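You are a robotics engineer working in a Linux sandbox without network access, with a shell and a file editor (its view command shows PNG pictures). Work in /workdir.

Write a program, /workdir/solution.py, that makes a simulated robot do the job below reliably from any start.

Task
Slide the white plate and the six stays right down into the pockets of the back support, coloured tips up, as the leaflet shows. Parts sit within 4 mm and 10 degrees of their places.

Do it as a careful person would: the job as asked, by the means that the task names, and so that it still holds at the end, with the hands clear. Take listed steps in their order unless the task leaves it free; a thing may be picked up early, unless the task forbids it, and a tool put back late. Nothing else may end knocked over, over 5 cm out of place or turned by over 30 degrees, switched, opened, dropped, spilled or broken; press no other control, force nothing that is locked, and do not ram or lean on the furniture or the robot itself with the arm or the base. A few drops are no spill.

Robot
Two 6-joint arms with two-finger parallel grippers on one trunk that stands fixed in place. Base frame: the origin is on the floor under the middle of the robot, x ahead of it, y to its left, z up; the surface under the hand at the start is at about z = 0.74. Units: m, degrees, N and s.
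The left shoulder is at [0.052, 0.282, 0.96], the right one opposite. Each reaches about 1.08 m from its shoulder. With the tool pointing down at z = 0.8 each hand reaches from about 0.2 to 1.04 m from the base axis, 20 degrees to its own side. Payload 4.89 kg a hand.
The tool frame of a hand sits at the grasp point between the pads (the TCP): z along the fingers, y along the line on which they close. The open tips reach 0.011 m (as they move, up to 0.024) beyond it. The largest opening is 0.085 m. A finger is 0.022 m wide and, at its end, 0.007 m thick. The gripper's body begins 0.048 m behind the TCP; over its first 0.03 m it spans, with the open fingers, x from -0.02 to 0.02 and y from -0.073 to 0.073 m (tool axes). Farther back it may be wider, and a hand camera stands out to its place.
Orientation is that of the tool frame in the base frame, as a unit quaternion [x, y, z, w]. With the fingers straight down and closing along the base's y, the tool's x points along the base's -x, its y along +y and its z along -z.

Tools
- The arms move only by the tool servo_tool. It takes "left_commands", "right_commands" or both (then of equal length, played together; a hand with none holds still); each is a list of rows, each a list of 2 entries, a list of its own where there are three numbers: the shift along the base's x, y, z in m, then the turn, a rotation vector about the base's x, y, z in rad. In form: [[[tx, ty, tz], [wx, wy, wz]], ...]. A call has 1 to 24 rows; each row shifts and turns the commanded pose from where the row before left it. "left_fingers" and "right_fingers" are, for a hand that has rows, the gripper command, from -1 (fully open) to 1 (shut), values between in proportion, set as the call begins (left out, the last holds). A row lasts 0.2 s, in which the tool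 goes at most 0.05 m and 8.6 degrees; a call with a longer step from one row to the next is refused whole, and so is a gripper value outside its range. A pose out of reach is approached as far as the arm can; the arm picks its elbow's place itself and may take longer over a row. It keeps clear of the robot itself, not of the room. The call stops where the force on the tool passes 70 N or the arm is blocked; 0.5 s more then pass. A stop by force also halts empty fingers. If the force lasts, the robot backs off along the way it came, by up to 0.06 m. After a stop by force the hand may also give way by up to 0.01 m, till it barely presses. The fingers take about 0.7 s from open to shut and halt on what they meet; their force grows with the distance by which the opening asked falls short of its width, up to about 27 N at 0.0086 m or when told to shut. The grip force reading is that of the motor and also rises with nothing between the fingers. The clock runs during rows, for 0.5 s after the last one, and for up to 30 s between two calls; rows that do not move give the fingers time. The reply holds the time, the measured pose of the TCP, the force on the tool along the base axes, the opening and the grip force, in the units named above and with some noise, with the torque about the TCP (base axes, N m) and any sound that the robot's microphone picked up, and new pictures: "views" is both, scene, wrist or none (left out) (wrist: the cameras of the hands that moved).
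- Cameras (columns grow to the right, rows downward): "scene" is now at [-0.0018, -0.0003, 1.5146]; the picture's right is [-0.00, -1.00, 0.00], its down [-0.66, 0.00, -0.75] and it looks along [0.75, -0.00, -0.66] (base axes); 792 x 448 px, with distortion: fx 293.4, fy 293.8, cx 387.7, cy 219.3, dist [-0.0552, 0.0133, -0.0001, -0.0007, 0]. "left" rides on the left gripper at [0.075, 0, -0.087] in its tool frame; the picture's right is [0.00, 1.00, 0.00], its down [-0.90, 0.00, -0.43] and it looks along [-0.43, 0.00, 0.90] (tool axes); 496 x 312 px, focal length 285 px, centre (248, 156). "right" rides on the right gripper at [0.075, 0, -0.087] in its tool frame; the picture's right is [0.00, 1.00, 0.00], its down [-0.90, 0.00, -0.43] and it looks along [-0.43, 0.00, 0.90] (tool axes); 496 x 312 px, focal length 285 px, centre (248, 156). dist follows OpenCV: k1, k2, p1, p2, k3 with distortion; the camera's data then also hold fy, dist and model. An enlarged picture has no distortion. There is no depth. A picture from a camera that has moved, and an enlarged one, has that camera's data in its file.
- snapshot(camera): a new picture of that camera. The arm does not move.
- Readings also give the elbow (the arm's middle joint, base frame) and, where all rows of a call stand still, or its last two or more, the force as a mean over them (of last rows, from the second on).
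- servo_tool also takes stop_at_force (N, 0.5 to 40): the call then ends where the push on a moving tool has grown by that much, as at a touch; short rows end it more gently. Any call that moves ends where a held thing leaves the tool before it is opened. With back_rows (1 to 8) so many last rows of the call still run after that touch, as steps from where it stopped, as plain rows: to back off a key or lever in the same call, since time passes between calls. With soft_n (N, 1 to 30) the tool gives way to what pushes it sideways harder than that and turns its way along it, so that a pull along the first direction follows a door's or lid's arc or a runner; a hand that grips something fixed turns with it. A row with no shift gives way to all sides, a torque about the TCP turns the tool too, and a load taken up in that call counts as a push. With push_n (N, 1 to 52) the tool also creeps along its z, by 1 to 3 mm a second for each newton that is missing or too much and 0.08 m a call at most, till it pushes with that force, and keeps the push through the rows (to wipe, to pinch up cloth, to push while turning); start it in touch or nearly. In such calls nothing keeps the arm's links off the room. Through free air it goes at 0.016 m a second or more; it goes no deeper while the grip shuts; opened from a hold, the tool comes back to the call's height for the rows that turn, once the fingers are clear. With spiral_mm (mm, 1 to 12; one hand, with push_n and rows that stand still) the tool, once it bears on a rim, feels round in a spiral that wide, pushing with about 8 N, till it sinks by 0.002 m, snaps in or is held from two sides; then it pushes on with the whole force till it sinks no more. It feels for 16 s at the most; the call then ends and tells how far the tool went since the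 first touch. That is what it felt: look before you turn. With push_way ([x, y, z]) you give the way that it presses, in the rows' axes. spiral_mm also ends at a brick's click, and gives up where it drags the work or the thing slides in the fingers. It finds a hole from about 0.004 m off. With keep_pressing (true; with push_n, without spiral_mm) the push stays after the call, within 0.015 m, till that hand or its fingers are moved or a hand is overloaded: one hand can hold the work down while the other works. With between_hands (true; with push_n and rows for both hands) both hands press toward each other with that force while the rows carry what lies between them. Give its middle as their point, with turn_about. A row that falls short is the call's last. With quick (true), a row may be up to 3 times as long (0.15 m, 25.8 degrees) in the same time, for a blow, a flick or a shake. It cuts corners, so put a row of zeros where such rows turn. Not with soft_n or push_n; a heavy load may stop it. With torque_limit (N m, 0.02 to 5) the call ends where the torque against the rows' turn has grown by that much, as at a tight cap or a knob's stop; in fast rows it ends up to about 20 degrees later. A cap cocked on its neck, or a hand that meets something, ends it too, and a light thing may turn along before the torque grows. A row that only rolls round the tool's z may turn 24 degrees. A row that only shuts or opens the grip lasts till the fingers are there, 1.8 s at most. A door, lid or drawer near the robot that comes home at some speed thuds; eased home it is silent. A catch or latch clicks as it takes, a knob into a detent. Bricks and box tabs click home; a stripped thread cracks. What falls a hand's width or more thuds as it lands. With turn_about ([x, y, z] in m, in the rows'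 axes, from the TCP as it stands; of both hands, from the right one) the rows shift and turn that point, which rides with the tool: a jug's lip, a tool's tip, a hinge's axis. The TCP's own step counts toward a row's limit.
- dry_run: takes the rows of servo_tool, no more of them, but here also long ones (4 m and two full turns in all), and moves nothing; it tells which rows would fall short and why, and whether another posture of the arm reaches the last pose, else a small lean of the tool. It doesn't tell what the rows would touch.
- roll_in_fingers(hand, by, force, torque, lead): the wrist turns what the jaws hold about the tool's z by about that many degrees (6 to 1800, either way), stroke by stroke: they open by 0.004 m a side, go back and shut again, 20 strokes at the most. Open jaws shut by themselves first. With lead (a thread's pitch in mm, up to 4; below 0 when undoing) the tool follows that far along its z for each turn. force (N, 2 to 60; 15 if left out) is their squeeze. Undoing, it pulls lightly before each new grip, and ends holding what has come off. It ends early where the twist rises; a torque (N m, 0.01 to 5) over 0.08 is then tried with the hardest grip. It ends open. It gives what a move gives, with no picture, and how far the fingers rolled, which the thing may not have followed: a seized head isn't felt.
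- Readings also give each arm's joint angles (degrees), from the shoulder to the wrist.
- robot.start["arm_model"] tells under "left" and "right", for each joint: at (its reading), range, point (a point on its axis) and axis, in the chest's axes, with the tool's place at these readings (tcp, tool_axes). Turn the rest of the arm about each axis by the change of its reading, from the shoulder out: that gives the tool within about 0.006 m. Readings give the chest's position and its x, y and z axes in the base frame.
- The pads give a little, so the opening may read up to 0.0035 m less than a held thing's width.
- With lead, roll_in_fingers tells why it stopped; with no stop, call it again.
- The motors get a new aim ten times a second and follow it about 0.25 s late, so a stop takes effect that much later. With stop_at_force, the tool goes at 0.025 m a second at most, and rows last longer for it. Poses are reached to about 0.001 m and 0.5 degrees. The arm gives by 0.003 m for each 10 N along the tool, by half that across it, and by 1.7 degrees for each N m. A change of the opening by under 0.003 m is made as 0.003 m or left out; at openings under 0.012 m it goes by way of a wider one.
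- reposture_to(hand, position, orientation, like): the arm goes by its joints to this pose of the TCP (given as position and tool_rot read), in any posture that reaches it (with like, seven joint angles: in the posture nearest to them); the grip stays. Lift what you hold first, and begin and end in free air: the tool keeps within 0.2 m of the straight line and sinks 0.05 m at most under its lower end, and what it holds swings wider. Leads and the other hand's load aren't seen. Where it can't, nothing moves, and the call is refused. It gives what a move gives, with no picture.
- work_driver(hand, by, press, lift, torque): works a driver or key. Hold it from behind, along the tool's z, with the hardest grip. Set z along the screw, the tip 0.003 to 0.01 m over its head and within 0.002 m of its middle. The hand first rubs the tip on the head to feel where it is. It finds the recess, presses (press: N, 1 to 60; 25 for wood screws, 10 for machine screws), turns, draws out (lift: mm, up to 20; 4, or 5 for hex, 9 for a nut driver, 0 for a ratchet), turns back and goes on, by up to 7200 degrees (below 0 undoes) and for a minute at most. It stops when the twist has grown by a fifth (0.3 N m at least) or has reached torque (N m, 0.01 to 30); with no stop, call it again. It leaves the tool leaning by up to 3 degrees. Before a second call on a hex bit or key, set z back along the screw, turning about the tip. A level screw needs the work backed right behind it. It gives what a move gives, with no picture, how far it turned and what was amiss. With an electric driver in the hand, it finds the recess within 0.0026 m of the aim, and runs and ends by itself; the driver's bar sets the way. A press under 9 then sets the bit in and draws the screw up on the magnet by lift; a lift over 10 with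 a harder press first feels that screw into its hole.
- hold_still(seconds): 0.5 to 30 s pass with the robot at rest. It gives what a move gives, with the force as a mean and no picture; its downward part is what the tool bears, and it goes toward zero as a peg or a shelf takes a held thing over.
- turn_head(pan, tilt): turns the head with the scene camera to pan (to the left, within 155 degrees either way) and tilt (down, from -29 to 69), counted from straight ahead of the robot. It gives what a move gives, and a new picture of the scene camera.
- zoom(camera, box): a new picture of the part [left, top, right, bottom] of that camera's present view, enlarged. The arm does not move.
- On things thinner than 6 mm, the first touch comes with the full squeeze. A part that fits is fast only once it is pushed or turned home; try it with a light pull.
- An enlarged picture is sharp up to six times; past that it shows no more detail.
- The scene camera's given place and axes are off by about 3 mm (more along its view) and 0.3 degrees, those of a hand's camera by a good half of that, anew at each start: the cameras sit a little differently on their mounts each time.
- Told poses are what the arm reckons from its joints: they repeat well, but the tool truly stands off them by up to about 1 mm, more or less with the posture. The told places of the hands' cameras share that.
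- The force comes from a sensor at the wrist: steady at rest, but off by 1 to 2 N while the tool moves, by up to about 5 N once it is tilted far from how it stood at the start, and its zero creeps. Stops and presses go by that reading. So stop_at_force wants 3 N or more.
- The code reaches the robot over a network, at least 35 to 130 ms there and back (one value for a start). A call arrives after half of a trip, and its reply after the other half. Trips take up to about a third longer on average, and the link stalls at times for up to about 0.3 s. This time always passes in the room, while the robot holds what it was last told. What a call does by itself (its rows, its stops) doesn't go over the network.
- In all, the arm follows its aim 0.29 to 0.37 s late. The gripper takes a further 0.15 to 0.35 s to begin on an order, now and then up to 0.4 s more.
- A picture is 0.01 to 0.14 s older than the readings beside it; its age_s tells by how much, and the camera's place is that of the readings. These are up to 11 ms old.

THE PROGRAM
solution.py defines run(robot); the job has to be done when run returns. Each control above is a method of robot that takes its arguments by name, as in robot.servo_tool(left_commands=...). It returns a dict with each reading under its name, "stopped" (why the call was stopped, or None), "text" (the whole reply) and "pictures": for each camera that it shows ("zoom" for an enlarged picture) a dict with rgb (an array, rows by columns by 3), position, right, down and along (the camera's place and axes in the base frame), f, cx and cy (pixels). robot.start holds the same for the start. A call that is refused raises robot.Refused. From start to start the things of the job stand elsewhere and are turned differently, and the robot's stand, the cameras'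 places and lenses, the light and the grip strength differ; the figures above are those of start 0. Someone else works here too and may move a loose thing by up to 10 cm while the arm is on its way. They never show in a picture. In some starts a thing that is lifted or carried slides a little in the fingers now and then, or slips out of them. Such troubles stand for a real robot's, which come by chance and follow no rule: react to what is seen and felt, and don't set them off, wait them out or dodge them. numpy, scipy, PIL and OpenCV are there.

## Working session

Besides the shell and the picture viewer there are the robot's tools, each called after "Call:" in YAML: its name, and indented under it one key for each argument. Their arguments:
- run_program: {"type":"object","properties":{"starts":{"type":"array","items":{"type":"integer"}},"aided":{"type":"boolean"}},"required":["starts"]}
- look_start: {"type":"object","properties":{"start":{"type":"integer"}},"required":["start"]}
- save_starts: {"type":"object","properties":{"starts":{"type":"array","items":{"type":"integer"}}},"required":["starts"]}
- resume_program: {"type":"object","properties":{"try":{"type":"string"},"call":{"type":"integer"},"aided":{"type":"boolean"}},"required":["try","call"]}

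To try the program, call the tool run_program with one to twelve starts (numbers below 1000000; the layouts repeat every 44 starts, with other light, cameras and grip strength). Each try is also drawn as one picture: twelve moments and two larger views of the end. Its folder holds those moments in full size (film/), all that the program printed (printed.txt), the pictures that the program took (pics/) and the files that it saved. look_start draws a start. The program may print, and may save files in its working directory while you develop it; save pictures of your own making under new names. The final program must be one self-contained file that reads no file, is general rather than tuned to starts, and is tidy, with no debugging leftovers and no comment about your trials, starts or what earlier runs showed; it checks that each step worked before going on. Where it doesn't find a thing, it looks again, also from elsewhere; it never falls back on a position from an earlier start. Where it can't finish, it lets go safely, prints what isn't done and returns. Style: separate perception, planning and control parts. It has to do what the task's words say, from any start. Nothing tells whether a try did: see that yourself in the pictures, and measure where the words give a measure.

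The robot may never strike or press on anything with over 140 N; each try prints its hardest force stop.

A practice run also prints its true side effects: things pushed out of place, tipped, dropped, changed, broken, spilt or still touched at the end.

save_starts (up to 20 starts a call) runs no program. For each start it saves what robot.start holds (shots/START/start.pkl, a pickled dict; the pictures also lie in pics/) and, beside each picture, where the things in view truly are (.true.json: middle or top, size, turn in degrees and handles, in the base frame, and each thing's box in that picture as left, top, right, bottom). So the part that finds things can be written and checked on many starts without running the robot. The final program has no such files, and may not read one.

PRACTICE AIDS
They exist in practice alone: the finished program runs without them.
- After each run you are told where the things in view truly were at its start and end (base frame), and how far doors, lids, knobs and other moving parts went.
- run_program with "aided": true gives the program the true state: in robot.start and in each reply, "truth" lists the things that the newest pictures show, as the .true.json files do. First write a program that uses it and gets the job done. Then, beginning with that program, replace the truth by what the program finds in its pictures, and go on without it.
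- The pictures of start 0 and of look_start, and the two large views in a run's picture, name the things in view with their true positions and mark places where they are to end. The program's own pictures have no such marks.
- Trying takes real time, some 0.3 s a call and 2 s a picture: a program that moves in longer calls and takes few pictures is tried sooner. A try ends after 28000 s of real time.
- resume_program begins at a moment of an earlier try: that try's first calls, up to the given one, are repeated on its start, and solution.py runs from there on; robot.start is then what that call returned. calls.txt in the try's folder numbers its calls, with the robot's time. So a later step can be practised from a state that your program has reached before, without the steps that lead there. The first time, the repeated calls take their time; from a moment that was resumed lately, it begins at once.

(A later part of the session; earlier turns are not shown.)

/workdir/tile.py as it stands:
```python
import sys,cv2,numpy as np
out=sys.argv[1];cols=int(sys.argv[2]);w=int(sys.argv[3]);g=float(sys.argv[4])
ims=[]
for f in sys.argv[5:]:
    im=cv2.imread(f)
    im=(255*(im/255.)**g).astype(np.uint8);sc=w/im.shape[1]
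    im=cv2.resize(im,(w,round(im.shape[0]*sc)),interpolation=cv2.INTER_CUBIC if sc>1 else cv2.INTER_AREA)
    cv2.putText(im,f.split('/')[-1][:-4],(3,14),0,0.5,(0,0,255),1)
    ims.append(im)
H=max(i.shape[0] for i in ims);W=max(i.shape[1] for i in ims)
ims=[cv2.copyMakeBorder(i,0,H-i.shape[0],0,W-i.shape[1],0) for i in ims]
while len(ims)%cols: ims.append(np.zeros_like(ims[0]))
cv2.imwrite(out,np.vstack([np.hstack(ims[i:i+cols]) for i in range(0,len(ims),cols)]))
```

```bash
cd /workdir && cat src/p3_plan.py src/p4_control.py
```

```text
# ======================================================================================
# Planning: tool poses, and whether an arm reaches them without touching anything
#
# A part is held by the two edges of its cap with the tool leaning forward, so that the
# hand's camera sees the whole blade and the pocket under its tip. A grip is the tool's
# pose in the frame of the part.
# ======================================================================================

TOOL_DOWN = np.diag([-1.0, 1.0, -1.0])
CAMERA_AT = np.array([0.075, 0, -0.087])
FULL_GAP = 0.085
FINGER_REACH = 0.024            # from the TCP to the tips of nearly shut fingers
FINGER_HALF_WIDTH = 0.011
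GRIP_DEPTH = 0.010              # from the TCP to the middle of a held cap
STAND_OFF = 0.075               # from where a part is looked at before it is taken
CARRY_Z = MOUTH_Z + 0.04        # a carried tip clears everything at this height
CRUISE_Z = 1.07                 # and an empty hand at this one
HOLD_HEIGHT = 0.03              # a lying part is held up by this much, so that the pads get round its cap
RELEASE_HEIGHT = 0.016          # above its seat, a part's cap is as low as the fingers can follow
LEANS = np.array([16, 19, 22]) * DEG
STEEPEST_LEAN = 24 * DEG


class Kinematics:
    """One arm's joints, for telling which poses it reaches without stretching out."""
    JOINTS = [0, 1, 3, 4, 5, 6]

    def __init__(self, start, side):
        model = start["arm_model"][side]
        chest = Pose(np.array(start["chest position"]), np.array(start["chest axes"]).T)
        self.home = np.radians(model["at"])[self.JOINTS]
        self.limits = np.radians(model["range"])[self.JOINTS] + np.array([10, -10]) * DEG
        self.points = chest.apply(model["point"])[self.JOINTS]
        self.axes = unit(np.array(model["axis"])[self.JOINTS] @ chest.axes.T)
        self.tool = chest @ Pose(np.array(model["tcp"]), np.array(model["tool_axes"]).T)

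    def forward(self, angles):
        """The tool's pose, and each joint's point and axis."""
        link, points, axes = ORIGIN, [], []
        for point, axis, matrix in zip(self.points, self.axes, turn(self.axes * (angles - self.home)[:, None])):
            points.append(link.apply(point))
            axes.append(link.axes @ axis)
            link = link @ Pose(point - matrix @ point, matrix)
        return link @ self.tool, np.array(points), np.array(axes)

    def solve(self, goal, angles):
        """Joint angles near the given ones that put the tool at the goal, or None."""
        for _ in range(60):
            tool, points, axes = self.forward(angles)
            miss = np.r_[goal.at - tool.at, 0.3 * turn_between(tool, goal)]
            if np.linalg.norm(miss) < 0.5 * MM:
                return angles
            slopes = np.vstack([np.cross(axes, tool.at - points).T, 0.3 * axes.T])
            change = slopes.T @ np.linalg.solve(slopes @ slopes.T + 1e-4 * np.eye(6), miss)
            angles = np.clip(angles + change * min(1, 0.4 / np.abs(change).max()), *self.limits.T)
        return None

    def reaches(self, obstacles, *poses):
        """Whether the arm can go through these poses, one after the other, with its wrist joints clear."""
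        angles, wrist = self.home, []
        for pose in (*between(self.tool, poses[0], 4), *poses[1:]):
            angles = self.solve(pose, angles)
            if angles is None:
                return False
            wrist += [(*point, 0.07) for point in self.forward(angles)[1][3:5]]
        return obstacles.clear([ORIGIN], np.array(wrist), 0)


class Obstacles:
    """The table, the support, the racks and the other parts, while one step is under way."""

    def __init__(self, support, racks, step):
        self.support = support
        self.boxes = [(support @ Pose.level(FORM_CENTRE + (TABLE_Z - MOUTH_Z) * UP), (0.094, 0.165, 0.013))]
        self.boxes += [(rack.shifted((TABLE_Z - RACK_Z) * UP), (RACK_HALF_LENGTH[side], RACK_HALF_WIDTH, RACK_Z - TABLE_Z))
                       for side, rack in racks.items()]
        for other in STEPS:
            middle, size = Pose.level(other.kind.tip / 2), other.kind.half_size
            top = other.seated(support) if other in step.earlier else other.mouth(support)
            self.boxes.append((top @ middle, size + [MM, 2 * MM, 0]))
            self.boxes.append((other.mouth(support) @ middle.shifted(4 * MM * X), size + [0, 0.01, 0]))
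            if other in step.later and other.side in racks:
                self.boxes.append((other.in_rack(racks[other.side]) @ middle, size))

    def clear(self, poses, balls, margin):
        """Whether the balls (x, y, z, radius), carried to each pose, stay `margin` beside everything or above it."""
        points = np.array([pose.apply(balls[:, :3]) for pose in poses])
        gaps = [points[..., 2] - TABLE_Z, distance_to_form(self.support, points, margin)]
        for pose, half in self.boxes:
            outside = np.abs(pose.inverse().apply(points)) - half - [margin, margin, 0]
            gaps.append(np.linalg.norm(np.maximum(outside, 0), axis=-1))
        return (np.min(gaps, axis=0) > balls[:, 3] + 0.5 * MM).all()


def finger_reach(gap):
    """From the TCP to the finger tips, which swing on arcs."""
    return FINGER_REACH - 0.057 * (1 - np.sqrt(1 - (gap / 0.114 - 0.103) ** 2))


def hand_balls(*gaps):
    """Balls (x, y, z, radius) that fill the wrist, the camera and the fingers at these openings."""
    balls = [(*CAMERA_AT, 0.04), (0, 0, -0.11, 0.042), (0, 0, -0.16, 0.05), (0, 0, -0.21, 0.06), (0, 0, -0.27, 0.06)]
    for gap, side in product(gaps, (-1, 1)):
        tip = finger_reach(gap)
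        for x in (-1, 0, 1):
            balls += [(x * FINGER_HALF_WIDTH, side * (gap / 2 + y), tip, 0) for y in (0, 0.007)]
            balls += [(x * 0.0075, side * (gap / 2 + 0.004), tip - z, 0.004) for z in np.arange(0.005, 0.04, 0.007)]
        balls += [(0, side * (gap / 2 + 0.012), tip - 0.042, 0.013), (0, side * (0.02 + 0.38 * gap), -0.045, 0.02),
                  (0, side * 0.05, -0.07, 0.02), (0, side * 0.02, -0.068, 0.02)]
    return np.array(balls)


def part_balls(kind):
    return np.array([(0, y * kind.half_width, -z, 0.005) for y in (-1, 0, 1) for z in np.linspace(0, kind.length, 20)])


def between(first, last, count):
    """Evenly spaced poses from after the first up to the last; the wrist never winds past a half turn."""
    shift, swing = last.at - first.at, (last.yaw - first.yaw) * UP
    tilt = turn_between(first, Pose(last.at, turn(-swing) @ last.axes))
    return [Pose(first.at + share * shift, turn(share * swing) @ turn(share * tilt) @ first.axes)
            for share in np.arange(1, count + 1) / count]


def tool_pose(at, yaw=0.0, lean=0.0):
    return Pose(np.array(at, float), turn(yaw * UP) @ turn(-lean * Y) @ TOOL_DOWN)


def parked(side):
    """Where a hand waits, clear of the work and of the head's view, with the table in its own."""
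    return tool_pose([0.45, SIGN[side] * 0.36, 1.27])


def backed_off(tool, distance):
    return tool.shifted(-distance * tool.axes[:, 2])


def approach(tool):
    """Tool poses from cruising height down to a little before a grip, and on to it."""
    ready = backed_off(tool, STAND_OFF)
    above = ready.shifted(max(0.02, CRUISE_Z - ready.at[2]) * UP)
    return [above, *between(above, ready, 6), *between(ready, tool, 4)]


def with_tip_at(kind, tip, yaw, tilt=0.0):
    """The pose of a part by its lower end; `tilt` brings its cap toward the tool's side."""
    return Pose(np.array(tip, float), turn(yaw * UP) @ turn(-tilt * Y)) @ Pose.level(-kind.tip)


def over_mouth(kind, mouth, height, before=0.0):
    """The pose of an upright part with its tip over a pocket's mouth, or a little before it."""
    return with_tip_at(kind, mouth.apply([-before, 0, height]), mouth.yaw)


def on_cap(step, support, height):
    """The tool's pose with its shut finger tips at a height above the cap of a part that is right down."""
    return step.seated(support) @ tool_pose((FINGER_REACH + height) * UP)


def carry_route(step, support):
    """Poses of a part on its way round the front of the support to just before its pocket."""
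    mouth = step.mouth(support)
    corner = support.apply([-0.03, SIGN[step.side] * 0.19, CARRY_Z - MOUTH_Z])
    return [with_tip_at(step.kind, corner, mouth.yaw), over_mouth(step.kind, mouth, 0.035, before=0.03)]


def lying(cap, yaw):
    """The pose of a part that lies flat on the table with its cap toward `yaw`."""
    return Pose(np.array([*cap[:2], TABLE_Z + CAP_HALF_THICKNESS]), turn(yaw * UP) @ turn(90 * DEG * Y))


def ready_to_take(part, goal):
    """The part's pose if its cap is raised, or if it lies flat about as `goal` does; else None."""
    if part.axes[2, 2] > 0.5:
        return part
    flat = lying(part.at, np.arctan2(part.axes[1, 2], part.axes[0, 2]))
    near = np.linalg.norm(part.at - goal.at) < 0.05 and part.axes[:, 2] @ goal.axes[:, 2] > np.cos(15 * DEG)
    return flat if near and abs(part.axes[2, 0]) > np.cos(40 * DEG) else None


def lookouts(kinematics, obstacles, point):
    """Three tool poses from which the hand's camera looks down on a point."""
    height = CRUISE_Z + 0.085
    for back in np.arange(0, 0.5, 0.05):
        poses = [tool_pose([point[0] - before, point[1] + aside, height],
                           lean=np.arctan2(before, height - point[2]) - 17 * DEG) @ Pose.level(-CAMERA_AT)
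                 for before, aside in ((back + 0.05, 0.09), (back + 0.05, -0.09), (back + 0.17, 0))]
        if kinematics.reaches(obstacles, *poses):
            return poses
    return []


class Take(NamedTuple):
    """How a part is taken by its cap and stood upright at carrying height."""
    part: Pose
    grip: Pose
    opening: float
    tilt: float


def cap_grips(kind):
    """Grips on the middle of the pads, then on their leading corners for a cap that has something behind it."""
    grips = [backed_off(tool_pose(kind.cap, lean=lean), GRIP_DEPTH) for lean in LEANS]
    corner = Pose.level([FINGER_HALF_WIDTH, 0, -finger_reach(2 * kind.half_width)])
    return grips + [tool_pose([x * MM, 0, -0.018], lean=STEEPEST_LEAN) @ corner for x in (3.0, 1.5, 0.0, -1.5)]


def lift_route(kind, part, tilt):
    """Poses of a part as it is drawn free, and last upright at carrying height.

    A lying part is raised by its cap while its tip trails just above the table."""
    if part.axes[2, 2] > 0.5:
        rising = [part.shifted((RACK_Z - FOOT_Z + 0.012) * unit(UP + part.axes[:, 2]))]
        foot = part.apply(kind.tip - 0.005 * X)
    else:
        tip, foot = part.apply(kind.tip), part.at
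        slanted = [with_tip_at(kind, tip + 0.003 * UP, part.yaw, angle * DEG) for angle in range(-85, 0, 10)]
        rising = [pose.shifted((foot - pose.at) * [1, 1, 0]) for pose in slanted]
    return [*rising, with_tip_at(kind, [*foot[:2], CARRY_Z], part.yaw, tilt)]


def plan_take(kinematics, obstacles, kind, part, margins=(2 * MM, 0)):
    """The first way of taking a part by its cap for which there is room and reach, or None."""
    width = 2 * kind.half_width
    faces = sorted([part, part @ Pose.level([0, 0, 0], np.pi)], key=lambda pose: abs(pose.yaw))
    for margin, part, grip, spare in product(margins, faces, cap_grips(kind), (0.026, 0.012)):
        way_in = approach(part @ grip)
        if abs(part.yaw) < 130 * DEG and obstacles.clear(way_in, hand_balls(width, width + spare), margin):
            for tilt in np.array([2, 12, 22, 32]) * DEG:
                *rising, high = (pose @ grip for pose in lift_route(kind, part, tilt))
                if kinematics.reaches(obstacles, *way_in[::2], *rising, *between(rising[-1], high, 3)):
                    return Take(part, grip, width + spare, tilt)
    return None


def lay_place(kinematics, obstacles, step, support):
    """Where to lay a part on the free table so that its hand can come at its cap from low down."""
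    sign = SIGN[step.side]
    places = [lying([support.at[0] - before, sign * aside], sign * yaw * DEG)
              for (before, yaw), aside in product(((0.175, 70), (0.2, 70), (0.22, 80)), (0.14, 0.07, 0.21, 0))]
    return next((place for margin, place in product((0.02, 0.005), places)
                 if plan_take(kinematics, obstacles, step.kind, place, [margin])), places[0])


class Pick(NamedTuple):
    """How a fallen part is picked up from above, and the tool's poses from there on."""
    tool: Pose
    width: float
    opening: float
    route: list


def plan_hold(kinematics, obstacles, kind, part):
    """How the other hand can hold a flat part up by its blade, or None."""
    width = 2 * (kind.half_width - MM)
    tips = tool_pose([*part.apply(-max(0.09, kind.length / 2) * UP)[:2], TABLE_Z + 0.7 * MM], part.yaw)
    tool = backed_off(tips, finger_reach(width))
    way_in = approach(tool)
    if obstacles.clear(way_in, hand_balls(width, width + 0.02), 4 * MM) and kinematics.reaches(obstacles, *way_in[::2]):
        return Pick(tool, width, width + 0.02, [tool.shifted(HOLD_HEIGHT * UP)])
    return None


def places_along(kind):
    """Distances from a part's top: its cap, which is thickest, then its blade from the middle outward."""
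    return [CAP_HEIGHT / 2] + sorted(np.arange(0.03, kind.length, 0.015), key=lambda place: abs(place - kind.length / 2))


def overhead_grips(kind, part):
    """Ways to grip across a lying part, the surest first: the part's frame turned face up, a grip, its width."""
    if is_upright(part):
        return
    level = part @ Pose.level([0, 0, 0], np.arctan2(-part.axes[2, 1], -part.axes[2, 0]))
    roll = np.arctan2(part.axes[:, 0] @ level.axes[:, 1], part.axes[:, 0] @ level.axes[:, 0])
    quarters = round(roll / (90 * DEG))
    width = 2 * (CAP_HALF_THICKNESS if quarters % 2 else kind.half_width)
    slant = roll - quarters * 90 * DEG
    frames = [level] if abs(slant) * width / 2 < CAP_HALF_THICKNESS else [level @ Pose.level([0, 0, 0], slant), level]
    for tilt, place, frame, way, spin in product(np.arange(0, 61, 15) * DEG, places_along(kind), frames, (1, -1), (0, np.pi)):
        if tilt or way > 0:
            tips = tool_pose(-place * UP, lean=90 * DEG + way * tilt) @ Pose.level([0, 0, 0], spin)
            corner = FINGER_HALF_WIDTH * np.sin(tilt) * X
            yield frame, backed_off(tips, finger_reach(width)).shifted(-corner), width


def put_down(kind, goal, grip, width):
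    """The tool's pose for letting go; a part that is held by its faces is let go on the slant and falls flat."""
    if width == 2 * kind.half_width:
        return goal @ grip
    slanted = [(goal @ Pose.level([0, 0, 0], way * 45 * DEG) @ grip).shifted(0.018 * UP) for way in (1, -1)]
    return max(slanted, key=lambda tool: tool.axes[0, 2])


def plan_relay(kinematics, obstacles, kind, part, goal):
    """The first way of moving a fallen part to the lying pose `goal` for which there is room and reach, or None."""
    for (margin, spare), (frame, grip, width) in product(((4 * MM, 0.02), (1.5 * MM, 0.008)), overhead_grips(kind, part)):
        hand = hand_balls(width, width + spare)
        depths = np.arange(0.01, -0.0005, -0.001)
        if abs((frame @ grip).yaw) > 130 * DEG or not obstacles.clear(approach(frame @ grip), hand, margin):
            continue
        grip = next(grip.shifted(depth * X) for depth in depths
                    if obstacles.clear([frame @ grip.shifted(depth * X)], hand, margin))
        tool, down = frame @ grip, put_down(kind, goal, grip, width)
        load = part_balls(kind)
        load[:, :3] = grip.inverse().apply(load[:, :3])
        for height in (0.03, 0.08, 0.16, 0.28):
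            route = [tool.shifted(height * UP), down.shifted((tool.at[2] + height - down.at[2]) * UP), down]
            path = [route[0], *between(route[0], route[1], 20), *between(route[1], down.shifted(0.02 * UP), 4)]
            if (obstacles.clear(path, np.vstack([hand, load]), margin)
                    and kinematics.reaches(obstacles, *approach(tool)[::2], *path[::4], down)):
                return Pick(tool, width, width + spare, route)
    return None


class Drag(NamedTuple):
    """How shut finger tips bear on a part that they cannot get round, and draw it into the open."""
    tool: Pose
    shift: np.ndarray


def plan_drag(kinematics, obstacles, kind, part):
    """The first way of dragging a part for which there is room and reach, or None."""
    hand, headings = hand_balls(0), np.array(sorted(range(-90, 91, 15), key=abs)) * DEG
    for margin, heading, lean, place in product((4 * MM, 0), headings, np.array([25, 35, 45, 12]) * DEG, places_along(kind)):
        tips = tool_pose(part.apply(-place * UP) + BLADE_HALF_THICKNESS * UP, heading, lean)
        tool = tips @ Pose.level([-FINGER_HALF_WIDTH, 0, -FINGER_REACH])
        if obstacles.clear(approach(tool), hand, margin):
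            for way in headings[:9]:
                shift = -0.07 * turn(way * UP) @ X
                path = between(tool, tool.shifted(shift), 7)
                if obstacles.clear(path, hand, margin) and kinematics.reaches(obstacles, *approach(tool)[::3], path[-1]):
                    return Drag(tool, shift)
    return None


# ======================================================================================
# Control: cameras and hands
# ======================================================================================

STILL = [[0.0, 0.0, 0.0], [0.0, 0.0, 0.0]]


class Setback(Exception):
    """A step did not go as it should."""


class Camera:
    def __init__(self, robot, name):
        self.robot, self.name = robot, name
        self.offset = 0.0           # how far it sits ahead of its told place, along its view
        self.error = np.zeros(3)    # from where it sees things across the table to where the hands find them

    def snapshot(self):
        return View(self.robot.snapshot(camera=self.name)["pictures"][self.name], self.offset)

    def zoom(self, whole, point, width):
        """An enlarged picture, `width` metres wide around a point of the camera's whole view."""
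        size = np.array([whole.width, whole.height])
        half = size / 2 * np.clip(width * whole.focal[0] / whole.depth(point) / whole.width, 1 / 6, 1)
        middle = np.clip(whole.project(point), half, size - half)
        box = [int(value) for value in np.r_[middle - half, middle + half]]
        return View(self.robot.zoom(camera=self.name, box=box)["pictures"]["zoom"], self.offset)


class Hand:
    """One arm with its gripper and camera."""

    def __init__(self, robot, side):
        self.robot, self.side = robot, side
        self.camera = Camera(robot, side)
        self.kinematics = Kinematics(robot.start, side)
        self.support = None     # the support's pose as this hand's camera sees it
        self.load = None        # the held part's pose in the tool frame
        self._read(robot.start)
        self.mount = View(robot.start["pictures"][side]).told.inverse() @ self.pose

    def _read(self, reply):
        self.pose = Pose(np.array(reply[f"{self.side}_position"], float),
                         Rotation.from_quat(reply[f"{self.side}_tool_rot"]).as_matrix())
        self.gap = reply[f"{self.side}_finger_gap"]
        self.force = np.array(reply[f"{self.side}_force"], float)

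    def _servo(self, rows, **options):
        """Plays the rows; gives the reason if they were cut short."""
        for first in range(0, len(rows), 24):
            reply = self.robot.servo_tool(**{f"{self.side}_commands": rows[first:first + 24]}, **options)
            self._read(reply)
            if reply["stopped"]:
                log("stopped", reply["stopped"], self.pose.at, self.force, self.gap)
                return reply["stopped"]
        return None

    def look(self):
        """The camera's whole view; it also tells the tool's pose more finely than the readings."""
        view = self.camera.snapshot()
        self.pose = view.told @ self.mount
        return view

    def is_at(self, goal):
        return np.linalg.norm(goal.at - self.pose.at) < 6 * MM and np.linalg.norm(turn_between(self.pose, goal)) < 2.5 * DEG

    def _go(self, goals, pace):
        poses = [self.pose]
        for goal in goals:
            here = poses[-1]
            angle = 8 * np.linalg.norm(turn_between(here, between(here, goal, 8)[0]))
            poses += between(here, goal, int(max(np.linalg.norm(goal.at - here.at) / pace, angle / (7 * DEG))) + 1)
        rows = [[(last.at - first.at).tolist(), turn_between(first, last).tolist()] for first, last in zip(poses, poses[1:])]
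        stopped = self._servo(rows + [STILL])
        if stopped:
            raise Setback(f"the {self.side} arm stopped: {stopped}")

    def move(self, *goals, pace=0.04):
        """Goes through the poses in straight lines, `pace` metres a row, and makes up for falling short."""
        self._go(goals, pace)
        if not self.is_at(goals[-1]):
            log("NOTE unreached", goals[-1].at, self.pose.at, turn_between(self.pose, goals[-1]) / DEG)
            self._go(goals[-1:], pace)

    def feel(self, *shifts, force, pace=0.005):
        """Makes the shifts slowly, without turning; tells whether a touch ended them."""
        rows = []
        for shift in shifts:
            count = int(np.linalg.norm(shift) / pace) + 1
            rows += [[(shift / count).tolist(), STILL[1]]] * count
        return bool(self._servo(rows, stop_at_force=force))

    def shift(self, shift, pace=0.02):
        """A straight move that leaves the tool's orientation exactly as it is."""
        self.move(self.pose.shifted(shift), pace=pace)

    def open_to(self, gap):
        self._servo([STILL] * 5, **{f"{self.side}_fingers": float(np.clip(1 - 2 * gap / FULL_GAP, -1, 1))})

    def reach(self, goal):
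        """Goes the last bit to a grip, ready to stop at a touch."""
        self.feel(goal.at - self.pose.at, force=4)
        if not self.is_at(goal):
            raise Setback("the fingers did not get there")

    def shut_on(self, width):
        self.open_to(0)
        log("gap", self.gap / MM, self.force)
        if not max(width - 5 * MM, 2 * MM) < self.gap < width + 2 * MM:
            raise Setback("the fingers did not close on it")

    def holds(self, kind):
        return abs(self.gap - (2 * kind.half_width - MM)) < 3 * MM

    def park(self):
        if not self.is_at(parked(self.side)):
            self.move(parked(self.side))
        if self.gap < FULL_GAP - 5 * MM:
            self.open_to(FULL_GAP)
```

```bash
cd /workdir && cat src/p5_job.py; cat dev_drop.py ed.py
```

```text
# ======================================================================================
# Control: the job
# ======================================================================================

class Job:
    ATTEMPTS = 8                # at each step

    def __init__(self, robot):
        self.robot = robot
        self.hands = {side: Hand(robot, side) for side in SIGN}
        self.head = Camera(robot, "scene")
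        self.support = None
        self.racks = {}
        self.done = []
        self.before = None      # the slot of the part in work, and pictures of the table with it still there

    def park(self, but=None):
        for hand in self.hands.values():
            if hand is not but:
                hand.park()

    def hand_for(self, step, part):
        """The step's own hand, or the other one for a part far over on that side; the idle hand is parked."""
        far = SIGN[step.side] * part.apply(step.kind.tip / 2)[1] < -0.17
        hand = self.hands[OTHER[step.side] if far else step.side]
        self.park(but=hand)
        return hand

    # ---- Finding things ----

    def survey(self):
        """Whole views of the table from the head and from the parked hands."""
        return [self.head.snapshot()] + [hand.look() for hand in self.hands.values()]

    def cameras(self):
        """One camera after another for looking at the table, and last the head turned anew."""
        yield self.head
        yield from (hand.camera for hand in self.hands.values())
        self.robot.turn_head(pan=0, tilt=45)
        yield self.head

    def find_support(self):
        """Notes the support's pose; gives the camera that saw it."""
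        for camera in self.cameras():
            whole = camera.snapshot()
            rough = spot_support(camera.zoom(whole, TABLE_MIDDLE, 1.25))
            if rough is not None:
                close = camera.zoom(whole, rough.apply([0.04, 0, -0.1]), 0.5)
                found = measure_support(close, rough, self.done, 0.01)
                if found is not None:
                    self.support = at_height(close, found, MOUTH_Z)
                    return camera
        raise Setback("the back support is not in sight")

    def calibrate(self, hand):
        """Measures the support with the hand's camera, and the camera's offset by the support's known height."""
        for before in (0.0, 0.03, -0.02, 0.06):
            hand.move(self.support @ tool_pose([-before, 0, 0.21], lean=LEANS[0]))
            view = hand.camera.zoom(hand.look(), self.support.apply([0.015, 0, 0]), 0.29)
            support = measure_support(view, self.support, self.done, 0.018)
            if support is not None:
                hand.camera.offset += (MOUTH_Z - support.at[2]) / view.axes[2, 2]
                hand.support = support.shifted(hand.camera.offset * view.axes[2])
                log("calibrated", hand.side, hand.camera.offset / MM, hand.support.at, hand.support.yaw / DEG, self.support.at)
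                return
        raise Setback(f"the {hand.side} hand's camera does not make out the pockets")

    def find_racks(self, step, camera):
        """Notes where the racks that still hold stays are now; tells whether this step's rack was seen."""
        view = camera.zoom(camera.snapshot(), TABLE_MIDDLE, 1.25)
        seen = {side: find_rack(view, side, [step, *step.later], self.support) for side in SIGN}
        self.racks.update({side: rack.shifted(camera.error) for side, rack in seen.items() if rack is not None})
        return seen[step.side] is not None

    def sight_cap(self, hand, kind, guess, search):
        view = hand.camera.zoom(hand.look(), guess.apply([0, 0, -0.02]), 0.14)
        part = measure_cap(view, kind, guess, search)
        if part is None:
            raise Setback("it is not where it was seen")
        return at_height(view, part, guess.at[2])

    def sight_loose(self, step, obstacles, rough):
        """Looks at a rough pose from three sides; gives the pose of the part there, or None."""
        kind, hand = step.kind, self.hand_for(step, rough)
        middle, views = rough.apply(kind.tip / 2), []
        for pose in lookouts(hand.kinematics, obstacles, middle):
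            hand.move(pose)
            views.append(hand.camera.zoom(hand.look(), middle, kind.length + 0.2))
        return measure_loose(views, kind, rough) if views else None

    def sight_load(self, hand, kind, swing):
        """Measures the held part anew; gives the close view of its tip."""
        for search in (swing, 12 * DEG):
            whole = hand.look()
            if not hand.holds(kind):
                raise Setback("it slipped out of the fingers")
            guess = hand.pose @ hand.load
            tip_view = hand.camera.zoom(whole, guess.apply(kind.tip), 0.085 if search < 5 * DEG else 0.15)
            cap_view = hand.camera.zoom(whole, guess.apply([0, 0, -0.025]), 0.09)
            part = measure_held([tip_view, cap_view, whole], kind, guess, search)
            if part is not None:
                slide = (guess.inverse() @ part).apply(kind.cap) - kind.cap
                if abs(slide[2]) > 1.2 * MM: log("SLID", slide / MM, turn_between(guess, part) / DEG)
                hand.load = hand.pose.inverse() @ part
                return tip_view
        raise Setback("it is not seen in the fingers")

    def sight_tip(self, step, hand):
        """Measures the held part and its pocket in one picture; gives their poses and that picture."""
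        view = self.sight_load(hand, step.kind, 1 * DEG)
        part = hand.pose @ hand.load
        support = measure_mouth(view, hand.support, self.done, (step.kind, part), 5 * MM)
        if support is None:
            raise Setback("its pocket is not seen")
        hand.support = support
        rel = step.mouth(support).inverse() @ part
        log("tip", rel.apply(step.kind.tip) / MM, Rotation.from_matrix(rel.axes).as_rotvec() / DEG)
        return part, step.mouth(support), view

    # ---- Taking a part ----

    def grip(self, hand, kind, plan, search):
        """Closes in on a part's cap by sight, and shuts the fingers on it."""
        hand.open_to(plan.opening)
        hand.move(approach(plan.part @ plan.grip)[0], backed_off(plan.part @ plan.grip, STAND_OFF))
        part = self.sight_cap(hand, kind, plan.part, search)
        hand.move(backed_off(part @ plan.grip, 0.04))
        part = self.sight_cap(hand, kind, part, 0.005)
        hand.reach(part @ plan.grip)
        part = self.sight_cap(hand, kind, part, 0.005)
        log("grip error", (part @ plan.grip).inverse().apply(hand.pose.at) / MM)
        hand.load = hand.pose.inverse() @ part
        hand.shut_on(2 * kind.half_width)

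    def lift(self, hand, kind, tilt):
        *rising, high = (part @ hand.load.inverse() for part in lift_route(kind, hand.pose @ hand.load, tilt))
        hand.move(*rising, pace=0.01)
        hand.move(high, pace=0.03)

    def fetch(self, step, hand):
        """Takes the part out of its rack."""
        self.park()
        if not any(self.find_racks(step, camera) for camera in self.cameras()):
            raise Setback("its rack is not in sight")
        slot, views = step.in_rack(self.racks[step.side]), self.survey()
        plan = plan_take(hand.kinematics, Obstacles(hand.support, self.racks, step), step.kind, slot)
        if plan is None:
            raise Setback("the hand cannot get at it")
        try:
            self.grip(hand, step.kind, plan, 0.018)
        finally:
            if hand.load is not None:
                self.before = (slot, views)
        self.lift(hand, step.kind, plan.tilt)

    def search(self, step, obstacles):
        """The pose of a lost part, or None if it is not seen outside its slot."""
        kind, slot = step.kind, step.in_rack(self.racks[step.side])
        changes = Changes(self.before[1], self.survey(), self.support)
        changes.explain(kind, self.before[0])
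        for rough in likely_places(changes, kind):
            part = self.sight_loose(step, obstacles, rough)
            if part is not None:
                in_slot = all(np.linalg.norm(part.apply(end) - slot.apply(end)) < 0.02 for end in (kind.cap, kind.tip))
                return None if in_slot else part
        return None

    def pick_up(self, hand, plan):
        hand.open_to(plan.opening)
        hand.move(approach(plan.tool)[0], backed_off(plan.tool, STAND_OFF), backed_off(plan.tool, 0.03))
        hand.reach(plan.tool)
        hand.shut_on(plan.width)
        if hand.feel(plan.route[0].at - plan.tool.at, force=10, pace=0.01):
            raise Setback("it does not come up")

    def let_go(self, hand, plan):
        hand.open_to(plan.width + 0.016)
        hand.shift((CRUISE_Z - hand.pose.at[2]) * UP, pace=0.03)
        hand.open_to(FULL_GAP)

    def relay(self, hand, plan):
        """Picks a fallen part up from above and lays it flat on the free table."""
        _, over, down = plan.route
        self.pick_up(hand, plan)
        hand.move(over, down.shifted(0.02 * UP), pace=0.02)
        hand.feel(down.at - hand.pose.at, force=4)
        self.let_go(hand, plan)

    def drag(self, hand, plan):
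        """Bears lightly on a fallen part and draws it into the open."""
        hand.open_to(0)
        hand.move(approach(plan.tool)[0], backed_off(plan.tool, STAND_OFF), backed_off(plan.tool, 0.02))
        if hand.feel(plan.tool.at - hand.pose.at, -0.005 * UP, force=4):
            hand.move(hand.pose.shifted(-MM * UP), hand.pose.shifted(plan.shift - MM * UP), pace=0.006)
        hand.move(backed_off(hand.pose, STAND_OFF), approach(hand.pose)[0], pace=0.02)
        hand.open_to(FULL_GAP)

    def take_loose(self, step, obstacles, part):
        """Takes a loose part by its cap, the other hand holding a flat one up; tells whether there was a way."""
        kind, hand, other = step.kind, self.hands[step.side], self.hands[OTHER[step.side]]
        hold = plan_hold(other.kinematics, obstacles, kind, part) if part.axes[2, 2] < 0.5 else None
        plan = plan_take(hand.kinematics, obstacles, kind, part.shifted(HOLD_HEIGHT * UP) if hold else part)
        if plan is None:
            return False
        log("NOTE take", plan.part.at, plan.grip.at / MM, plan.opening, plan.tilt / DEG, hold is not None)
        self.park()
        if hold:
            self.pick_up(other, hold)
        self.grip(hand, kind, plan, 0.008)
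        if hold:
            self.let_go(other, hold)
            other.park()
        self.lift(hand, kind, plan.tilt)
        return True

    def retrieve(self, step, hand):
        """Takes up a part that has slipped out, wherever it has come to rest."""
        self.park()
        self.find_racks(step, self.head)
        kind, obstacles = step.kind, Obstacles(hand.support, self.racks, step)
        part = self.search(step, obstacles)
        if part is None:
            self.fetch(step, hand)
            return
        goal = lay_place(hand.kinematics, obstacles, step, hand.support)
        for _ in range(4):
            ready = ready_to_take(part, goal)
            if ready and self.take_loose(step, obstacles, ready):
                return
            helper = self.hand_for(step, part)
            if plan := plan_relay(helper.kinematics, obstacles, kind, part, goal):
                log("NOTE relay", helper.side, part.inverse().apply(plan.tool.at) / MM, plan.tool.axes[:, 2], plan.width, plan.opening, plan.route[0].at[2] - plan.tool.at[2])
                self.relay(helper, plan)
                part = self.sight_loose(step, obstacles, goal)
            elif plan := plan_drag(helper.kinematics, obstacles, kind, part):
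                log("NOTE drag", plan.tool.at, plan.tool.axes[:, 2], plan.shift)
                self.drag(helper, plan)
                part = self.sight_loose(step, obstacles, part.shifted(plan.shift))
            if plan is None or part is None:
                break
        raise Setback("the hand cannot get at it" if plan is None else "it is not where it was put")

    # ---- Putting it in ----

    def enter(self, step, hand):
        """Brings the tip into the mouth of its pocket, correcting by sight at each stop."""
        kind, aim = step.kind, np.zeros(3)
        hand.move(*[part @ hand.load.inverse() for part in carry_route(step, hand.support)], pace=0.03)
        self.sight_load(hand, kind, 3 * DEG)
        hand.move(over_mouth(kind, step.mouth(hand.support), 0.015) @ hand.load.inverse(), pace=0.01)
        for _ in range(14):
            part, mouth, _ = self.sight_tip(step, hand)
            way, askew = mouth.apply(aim) - part.apply(kind.tip), turn_between(part, mouth)
            if np.linalg.norm(askew[:2]) > 0.8 * DEG or abs(askew[2]) > 1.2 * DEG:
                hand.move(over_mouth(kind, mouth, 0.012) @ hand.load.inverse(), pace=0.005)
            elif way[2] < -0.007:
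                hand.shift(way + 0.0045 * UP, pace=0.005)
            elif way[2] > -0.003:
                hand.shift(way + 0.006 * UP, pace=0.005)
            elif not hand.feel(way + 0.002 * UP, np.zeros(3), -0.014 * UP, force=4, pace=0.002):
                return
            else:
                part, mouth, view = self.sight_tip(step, hand)
                touch = mouth.inverse().apply(view.on_level(view.project(part.apply(kind.tip)), mouth.at[2]))
                log("RIM", touch / MM)
                aim[0] -= 0.5 * MM * np.sign(touch[0])
                hand.shift(0.009 * UP, pace=0.005)
        raise Setback("its tip does not find the pocket")

    def slide_down(self, step, hand):
        """Follows the part down its pocket, giving way where it binds, and lets go."""
        give, seat = np.zeros(3), step.seated(hand.support)
        for force in (6, 8, 10, 12):
            part = hand.pose @ hand.load
            depth = part.at[2] - seat.at[2] - RELEASE_HEIGHT
            if depth < 0.002 or not hand.feel(give, -depth * part.axes[:, 2], force=force):
                break
            if not hand.holds(step.kind):
                raise Setback("it slipped out of the fingers")
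            give = 0.2 * MM * hand.force * [1, 1, 0]
        proud = (hand.pose @ hand.load).at[2] - seat.at[2]
        if proud + SEATED_HEIGHT > step.kind.length - 0.03:
            raise Setback("it jams at the mouth of its pocket")
        log("down", hand.force, proud)
        hand.open_to(2 * step.kind.half_width + 0.008)
        hand.load = None
        hand.shift(0.05 * UP)
        if proud > RELEASE_HEIGHT + 0.005:
            raise Setback("it binds in its pocket")

    def press_home(self, step, hand):
        """Comes straight down on the cap with shut fingers; tells whether it is felt right down."""
        touching = on_cap(step, hand.support, 0).at[2]
        for force in (5, 12, 20):
            touched = hand.feel((touching - 0.006 - hand.pose.at[2]) * UP, force=force, pace=0.003)
            height = hand.pose.at[2] - touching
            log("press", touched, height / MM, hand.force)
            if height < 1.5 * MM:
                break
        hand.shift(0.07 * UP)
        return touched and -3.5 * MM < height < 2 * MM

    def put_in(self, step, hand):
        self.enter(step, hand)
        self.slide_down(step, hand)
        hand.open_to(0)
        hand.move(*(on_cap(step, hand.support, RELEASE_HEIGHT + spare) for spare in (0.04, 0.008)))
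        if not self.press_home(step, hand):
            raise Setback("it is not felt at its seat")

    # ---- Getting out of trouble ----

    def feel_in_pocket(self, step, hand):
        """Whether a part that has left the fingers is in its pocket, and right down after a press."""
        over = on_cap(step, hand.support, 0.09)
        hand.open_to(0)
        hand.move(over @ Pose.level(0.05 * X))
        if hand.feel(over.at - hand.pose.at, force=4):
            hand.move(over @ Pose.level(0.05 * X))
            return False
        return self.press_home(step, hand)

    def lay_down(self, step, hand):
        """Lays the held part on the free table and lets go."""
        kind = step.kind
        goal = lay_place(hand.kinematics, Obstacles(hand.support, self.racks, step), step, hand.support)
        upright = with_tip_at(kind, [*goal.apply(kind.tip)[:2], CARRY_Z], goal.yaw)
        hand.move(upright @ hand.load.inverse(), (goal @ cap_grips(kind)[-1]).shifted(0.1 * UP), pace=0.03)
        hand.feel(-0.1 * UP, force=4)
        hand.load = None

    def withdraw(self, step, hand, keep):
        """Brings the hand up and away from the work; a part that it still holds is kept or laid down."""
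        if hand.load is not None and hand.holds(step.kind):
            hand.shift(max(0.0, CARRY_Z - (hand.pose @ hand.load).apply(step.kind.tip)[2]) * UP, pace=0.01)
            if keep:
                return
            self.lay_down(step, hand)
        hand.load = None
        if hand.pose.at[2] < CRUISE_Z:
            hand.open_to(hand.gap + 0.01)
            hand.move(backed_off(hand.pose, STAND_OFF), approach(hand.pose)[0], pace=0.02)
        hand.park()

    # ---- The steps ----

    def attempt(self, step, hand):
        """Goes on with a step from however things stand."""
        if self.before is None:
            self.fetch(step, hand)
        elif hand.load is None:
            if self.feel_in_pocket(step, hand):
                return
            self.retrieve(step, hand)
        self.put_in(step, hand)

    def place(self, step):
        hand, self.before = self.hands[step.side], None
        for count in range(1, self.ATTEMPTS + 1):
            try:
                self.attempt(step, hand)
                self.done.append(step)
                return hand.park()
            except (Setback, self.robot.Refused) as trouble:
                print(f"The {step}: {trouble}")
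                log("FAILED", trouble)
                for each in self.hands.values():
                    self.withdraw(step, each, keep=count % 2 == 1)
        raise Setback(f"the {step} could not be put in")

    def check(self):
        """Strikes off any part whose cap does not show at its seat."""
        unseen = self.done
        for camera in self.cameras():
            view = camera.zoom(camera.snapshot(), self.support.at, 0.45)
            unseen = [step for step in unseen if not has_colour(view, step.kind, step.seated(self.support))]
            log("unseen", [str(step) for step in unseen])
            if not unseen:
                break
        self.done = [step for step in self.done if step not in unseen]

    def work(self):
        self.park()
        camera = self.find_support()
        for hand in self.hands.values():
            self.calibrate(hand)
            hand.park()
        camera.error = np.mean([hand.support.at for hand in self.hands.values()], 0) - self.support.at
        for step in STEPS:
            log("=====", str(step))
            self.place(step)
        self.check()


def run(robot):
    robot = Counted(robot)
    job = Job(robot)
    try:
        job.work()
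    except (Setback, robot.Refused) as trouble:
        print(f"Stopped: {trouble}")
    left = [str(step) for step in STEPS if step not in job.done]
    print("Not done: " + ", ".join(left) if left else "The plate and all six stays are right down in their pockets.")


def run(robot):
    robot = Counted(robot)
    rng = np.random.default_rng(int(abs(robot.start["left_position"][0]) * 1e4 + abs(robot.start["right_position"][1]) * 1e5) + SEED)
    state = dict(rows=None, step=None)
    servo, place, survey, lift = Hand._servo, Job.place, Job.survey, Job.lift

    def my_place(self, step):
        state.update(rows=int(rng.integers(LOW, HIGH)), step=step, armed=False)
        try:
            place(self, step)
        except Setback as e:
            log("FAILED STEP", e)

    def my_lift(self, hand, kind, tilt):
        state["armed"] = True
        lift(self, hand, kind, tilt)

    def my_servo(self, rows, **options):
        if state["rows"] is not None and state["armed"] and self.load is not None and not options:
            k = state["rows"]
            if k < len(rows) - 1:
                state["rows"] = None
                if k: servo(self, rows[:k])
                servo(self, (rows[k:] + [STILL] * 4)[:4], **{f"{self.side}_fingers": -1.0})
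                log("NOTE drop", self.pose.at)
                return "dropped on purpose"
            state["rows"] = k - len(rows) + 1
        return servo(self, rows, **options)

    def my_survey(self):
        if self.before is not None:
            for t in self.robot.snapshot(camera="scene").get("truth") or []:
                if t["name"].startswith(state["step"].kind.colour if state["step"].kind is not PLATE else "lumbar"):
                    log("truth", t["centre"], t["yaw"], t["tilt"], t["foot_top_z"])
        return survey(self)

    Hand._servo, Job.place, Job.survey, Job.lift = my_servo, my_place, my_survey, my_lift
    Job.ATTEMPTS = 6
    job = Job(robot)
    try:
        job.work()
    except (Setback, robot.Refused) as trouble:
        print(f"Stopped: {trouble}")
def edit(p,*pairs):
    p='/workdir/src/'+p
    s=open(p).read()
    for a,b in pairs:
        assert s.count(a)==1,(p,a,s.count(a))
        s=s.replace(a,b)
    open(p,'w').write(s)
def cut(p,a,b,new=''):
    p='/workdir/src/'+p
    s=open(p).read(); i=s.index(a); j=s.index(b,i) if b else len(s); open(p,'w').write(s[:i]+new+s[j:])
```

```bash
cd /workdir && ls runs | tail -20; cat rs.py pick.py; ls runs/$(ls runs | tail -1) ; ls runs/$(ls runs | tail -1)/pics | head -20
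```

```text
019_start5
020_start5
021_start5
022_start5
023_start5
024_start5
025_start10
025_start3
025_start4
025_start5
026_start10
026_start18
026_start3
026_start7
027_start10
027_start7
028_start11
028_start13
028_start17
028_start7
import sys,re,glob
keep=sys.argv[2].split(',') if len(sys.argv)>2 else None
for f in sorted(glob.glob(f'runs/{sys.argv[1]}/log.txt')):
    print('#',f.split('/')[1]);on=True;seen=set();rec=False
    for l in open(f):
        w=l.split()
        if w[1]=='=====':
            tag=w[2][0]+w[3][0];on=keep is None or tag in keep;rec=False
            if on: print('==',tag)
        if not on or not w[0].isdigit(): continue
        l=re.sub(r'\s+',' ',l.strip()).replace('[ ','[')
        if 'on purpose' in l: rec=True;continue
        if w[1]=='truth':
            if l.endswith('0.972]') or '0.748, 0.9' in l or '0.748, 0.88' in l or float(l.split(',')[-1][:-1])>0.942: continue
        if w[1]=='NOTE' and w[2] in('drop',) or 'in pocket 0.0' ==l[-13:]: continue
        if w[1] in('truth','spot','NOTE','FAILED','RIM','SLID') or (w[1]=='gap' and rec): print(l[:110])
        if w[1]=='loose': print(l[:120])
        if w[1]=='stopped' and ('changed by as much' not in l): print(w[0],'  at',l[l.index('['):])
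import sys,re,glob
# picture files of the given call numbers: pick.py run call...
run=sys.argv[1]
calls=[l.split() for l in open(f'runs/{run}/calls.txt')]
shots=[int(c[0]) for c in calls if c[-1] in('snapshot','zoom','turn_head')]
pics=[f for f in sorted(glob.glob(f'runs/{run}/pics/*.png'),key=lambda f:int(f.split('/')[-1].split('_')[0])) if '/000_' not in f]
print(' '.join(pics[shots.index(int(c))] for c in sys.argv[2:]))
calls.txt
film
film.png
log.txt
pics
printed.txt
solution.py
000_left.json
000_left.png
000_right.json
000_right.png
000_scene.json
000_scene.png
003_scene.json
003_scene.png
004_zoom.json
004_zoom.png
005_zoom.json
005_zoom.png
007_left.json
007_left.png
008_zoom.json
008_zoom.png
012_right.json
012_right.png
013_zoom.json
013_zoom.png
```

```bash
cd /workdir && cat t_relay.py summ.py
```

```text
from core import *
import pickle,json,glob,time,core,sys,collections
core.log=lambda *a:None
def scene(s):
    st=pickle.load(open(f'shots/{s}/start.pkl','rb'))
    v=View(st['pictures']['scene'])
    sup=spot_support(v)
    sup=Pose.level([0.66 if sup.at[0]<0.685 else 0.71,round(sup.at[1]*20)/20,MOUTH_Z])
    T=json.load(open(glob.glob(f'shots/{s}/pics/*scene.true.json')[0]))
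    T=T['things'];racks={}
    for side in SIGN:
        P={t['name'].split()[0]:np.array(t['centre']) for t in T if SIGN[side]*(t['centre'][1]-sup.at[1])>0}
        if 'red' not in P or 'yellow' not in P: return None
        d=P['red']-P['yellow'];yaw=np.arctan2(d[1],d[0])
        r=Pose.level([0,0,RACK_Z],yaw);c=Step(RED,side).in_rack(r).apply(RED.tip/2)
        racks[side]=r.shifted((P['red']-c)*[1,1,0])
    return st,sup,racks
def one(s):
    rng=np.random.default_rng(s); res=[]
    sc=scene(s)
    if sc is None: return []
    st,sup,racks=sc
    K={side:Kinematics(st,side) for side in SIGN}
    for step in STEPS:
        ob=Obstacles(sup,racks,step);k=K[step.side]
        goal=lay_place(k,ob,step,sup)
        take=plan_take(k,ob,step.kind,step.in_rack(racks[step.side]))
        for n in range(2):
            while True:
                way=[step.in_rack(racks[step.side]).at]+[p.at for p in carry_route(step,sup)]
                i=rng.integers(2);c=way[i]+rng.uniform()*(way[i+1]-way[i])+rng.normal(size=3)*0.04
                yaw=rng.uniform(-np.pi,np.pi);d=np.array([np.cos(yaw),np.sin(yaw),0])
                part=lying(c+d*step.kind.length*rng.uniform(0.5,1),yaw)
                b=part_balls(step.kind);b[:,3]=0.001
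                if ob.clear([part],b,0): break
            t0=time.time();p=plan_relay(k,ob,step.kind,part,goal)
            alt=None
            if p is None and 'plan_drag' in globals(): alt=plan_drag(k,ob,step.kind,part)
            res.append((s,str(step),take is not None,tuple(np.round([sup.at[0]-goal.at[0],goal.at[1]],3)),plan_take(k,ob,step.kind,goal) is not None,p is not None,time.time()-t0,sup.inverse().apply(part.at)[:2],sup.inverse().apply(part.apply(step.kind.tip))[:2],alt is not None))
    return res
if __name__=='__main__':
    from multiprocessing import Pool
    R=sum(Pool(8).map(one,range(20)),[])
    print('take',np.mean([r[2] for r in R]),'goal ok',np.mean([r[4] for r in R]),'relay',np.mean([r[5] for r in R]),'time',np.mean([r[6] for r in R]),max(r[6] for r in R))
    print(collections.Counter(r[3] for r in R))
    for r in R:
        if not r[5]: print(r[0],r[1],r[7],r[8],r[9])
import sys,re,glob,numpy as np
def nums(l): return [float(x) for x in re.findall(r'-?\d+\.?\d*(?:e-?\d+)?',l)]
for f in sorted(glob.glob(f'runs/{sys.argv[1]}_*/log.txt'),key=lambda f:int(re.search(r'start(\d+)',f).group(1))):
    print(f.split('/')[1],end=': ');k=0
    for l in open(f):
        w=l.split();n=nums(l)
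        if w[1]=='=====': print('|',w[2][0]+w[3][0],end=' ');k=0
        if w[1]=='tip':
            k+=1
            if k>2: print('+',end='')
        if w[1]=='SLID': print(f'slid{n[3]:.1f}@{k}',end=' ')
        if w[1]=='RIM': print(f'RIM{n[1]:.1f},{n[2]:.1f}',end=' ')
        if w[1] in('FAILED','TEXT','NOTE'): print('<'+l.strip()[:150]+'>',end=' ')
        if w[1]=='stopped' and 'changed by as much' not in l: print('<'+l.strip()[:150]+'>',end=' ')
        if w[1]=='down' and np.linalg.norm(n[1:])>3: print(f'F{np.linalg.norm(n[1:]):.0f}',end=' ')
        if w[1]=='press' and abs(n[1])>1.2: print('P',n[1],end=' ')
        if w[1]=='support' and n[-2]<0.85*n[-1]: print(f'sup{n[-2]:.0f}/{n[-1]:.0f}',end=' ')
        if w[1]=='mouth' and n[-2]<0.8*n[-1]: print(f'mouth{n[-2]:.0f}/{n[-1]:.0f}',end=' ')
        if w[1]=='held' and min(n[-3:])<0.7: print(f'held{n[-3:]}',end=' ')
        if w[1]=='upright' and (n[-1]<0.75 or w[-1]!='True'): print(f'up{n[-1]}{w[-1]}',end=' ')
    print()
```

```bash
cd /workdir && ls runs/028_start17/pics/*.png | tail -3; python tile.py v/a.png 2 700 1.0 runs/028_start17/pics/008_zoom.png $(ls runs/028_start17/pics/*zoom.png | sort -t/ -k4 -n | tail -1)
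```

```text
runs/028_start17/pics/785_scene.png
runs/028_start17/pics/786_scene.png
runs/028_start17/pics/787_zoom.png
```

View /workdir/v/a.png

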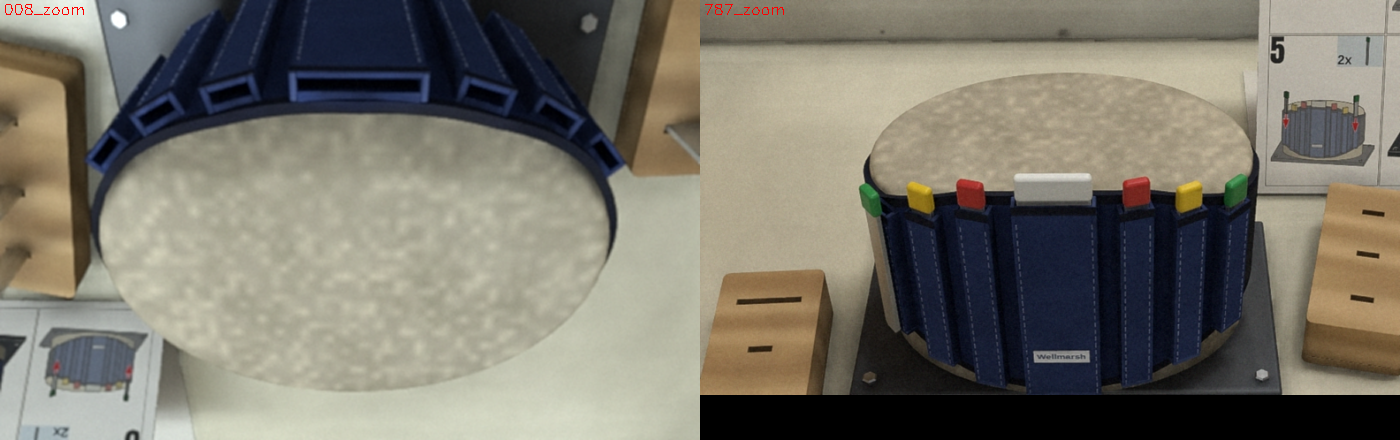

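```bash
cd /workdir && cat > t_tmp.py <<'E'
from core import *
import core,glob,json,re
from PIL import Image
core.log=lambda *a:None
def load(f):
    d=json.load(open(f[:-3]+'json'));d=dict(d);d['rgb']=np.array(Image.open(f).convert('RGB'));return d
print(json.load(open('runs/028_start17/pics/008_zoom.json')))
E
python t_tmp.py; grep -h calibrated runs/028_start17/log.txt; cat devlib.py | head -40
```

```text
{'position': [0.5685, 0.0464, 1.2248], 'right': [-0.0077, 1.0, 0.0028], 'down': [0.75, 0.0039, 0.6614], 'along': [0.6614, 0.0071, -0.75], 'f': 477.1, 'cx': 249.7, 'cy': 261.4, 'age_s': 0.026}
8 calibrated left 0.3551 [0.66  0.05  0.951] -0.081 [0.666 0.048 0.951]
12 calibrated right 1.5272 [0.66  0.051 0.951] -0.0522 [0.666 0.048 0.951]
import numpy as np, cv2, json
from scipy.spatial.transform import Rotation as Rot
def load(path):
    c=json.load(open(path+'.json'))
    for k in ('position','right','down','along'): c[k]=np.array(c[k],float)
    c['rgb']=cv2.imread(path+'.png')[:,:,::-1].copy()
    return c
def axes(c):
    R=np.array([c['right'],c['down'],c['along']]); u,s,v=np.linalg.svd(R); return u@v
def proj(c,P):
    q=(np.asarray(P)-c['position'])@axes(c).T
    return np.stack([c['f']*q[...,0]/q[...,2]+c['cx'],c['f']*q[...,1]/q[...,2]+c['cy']],-1)
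def ray(c,uv):
    uv=np.asarray(uv,float)
    d=np.stack([(uv[...,0]-c['cx'])/c['f'],(uv[...,1]-c['cy'])/c['f'],np.ones(uv.shape[:-1])],-1)@axes(c)
    return d/np.linalg.norm(d,axis=-1,keepdims=True)
def onz(c,uv,z):
    d=ray(c,uv); return c['position']+d*((z-c['position'][2])/d[...,2])[...,None]
def tri(obs):
    A=np.zeros((3,3));b=np.zeros(3)
    for c,uv in obs:
        d=ray(c,uv);M=np.eye(3)-np.outer(d,d);A+=M;b+=M@c['position']
    return np.linalg.solve(A,b)
```

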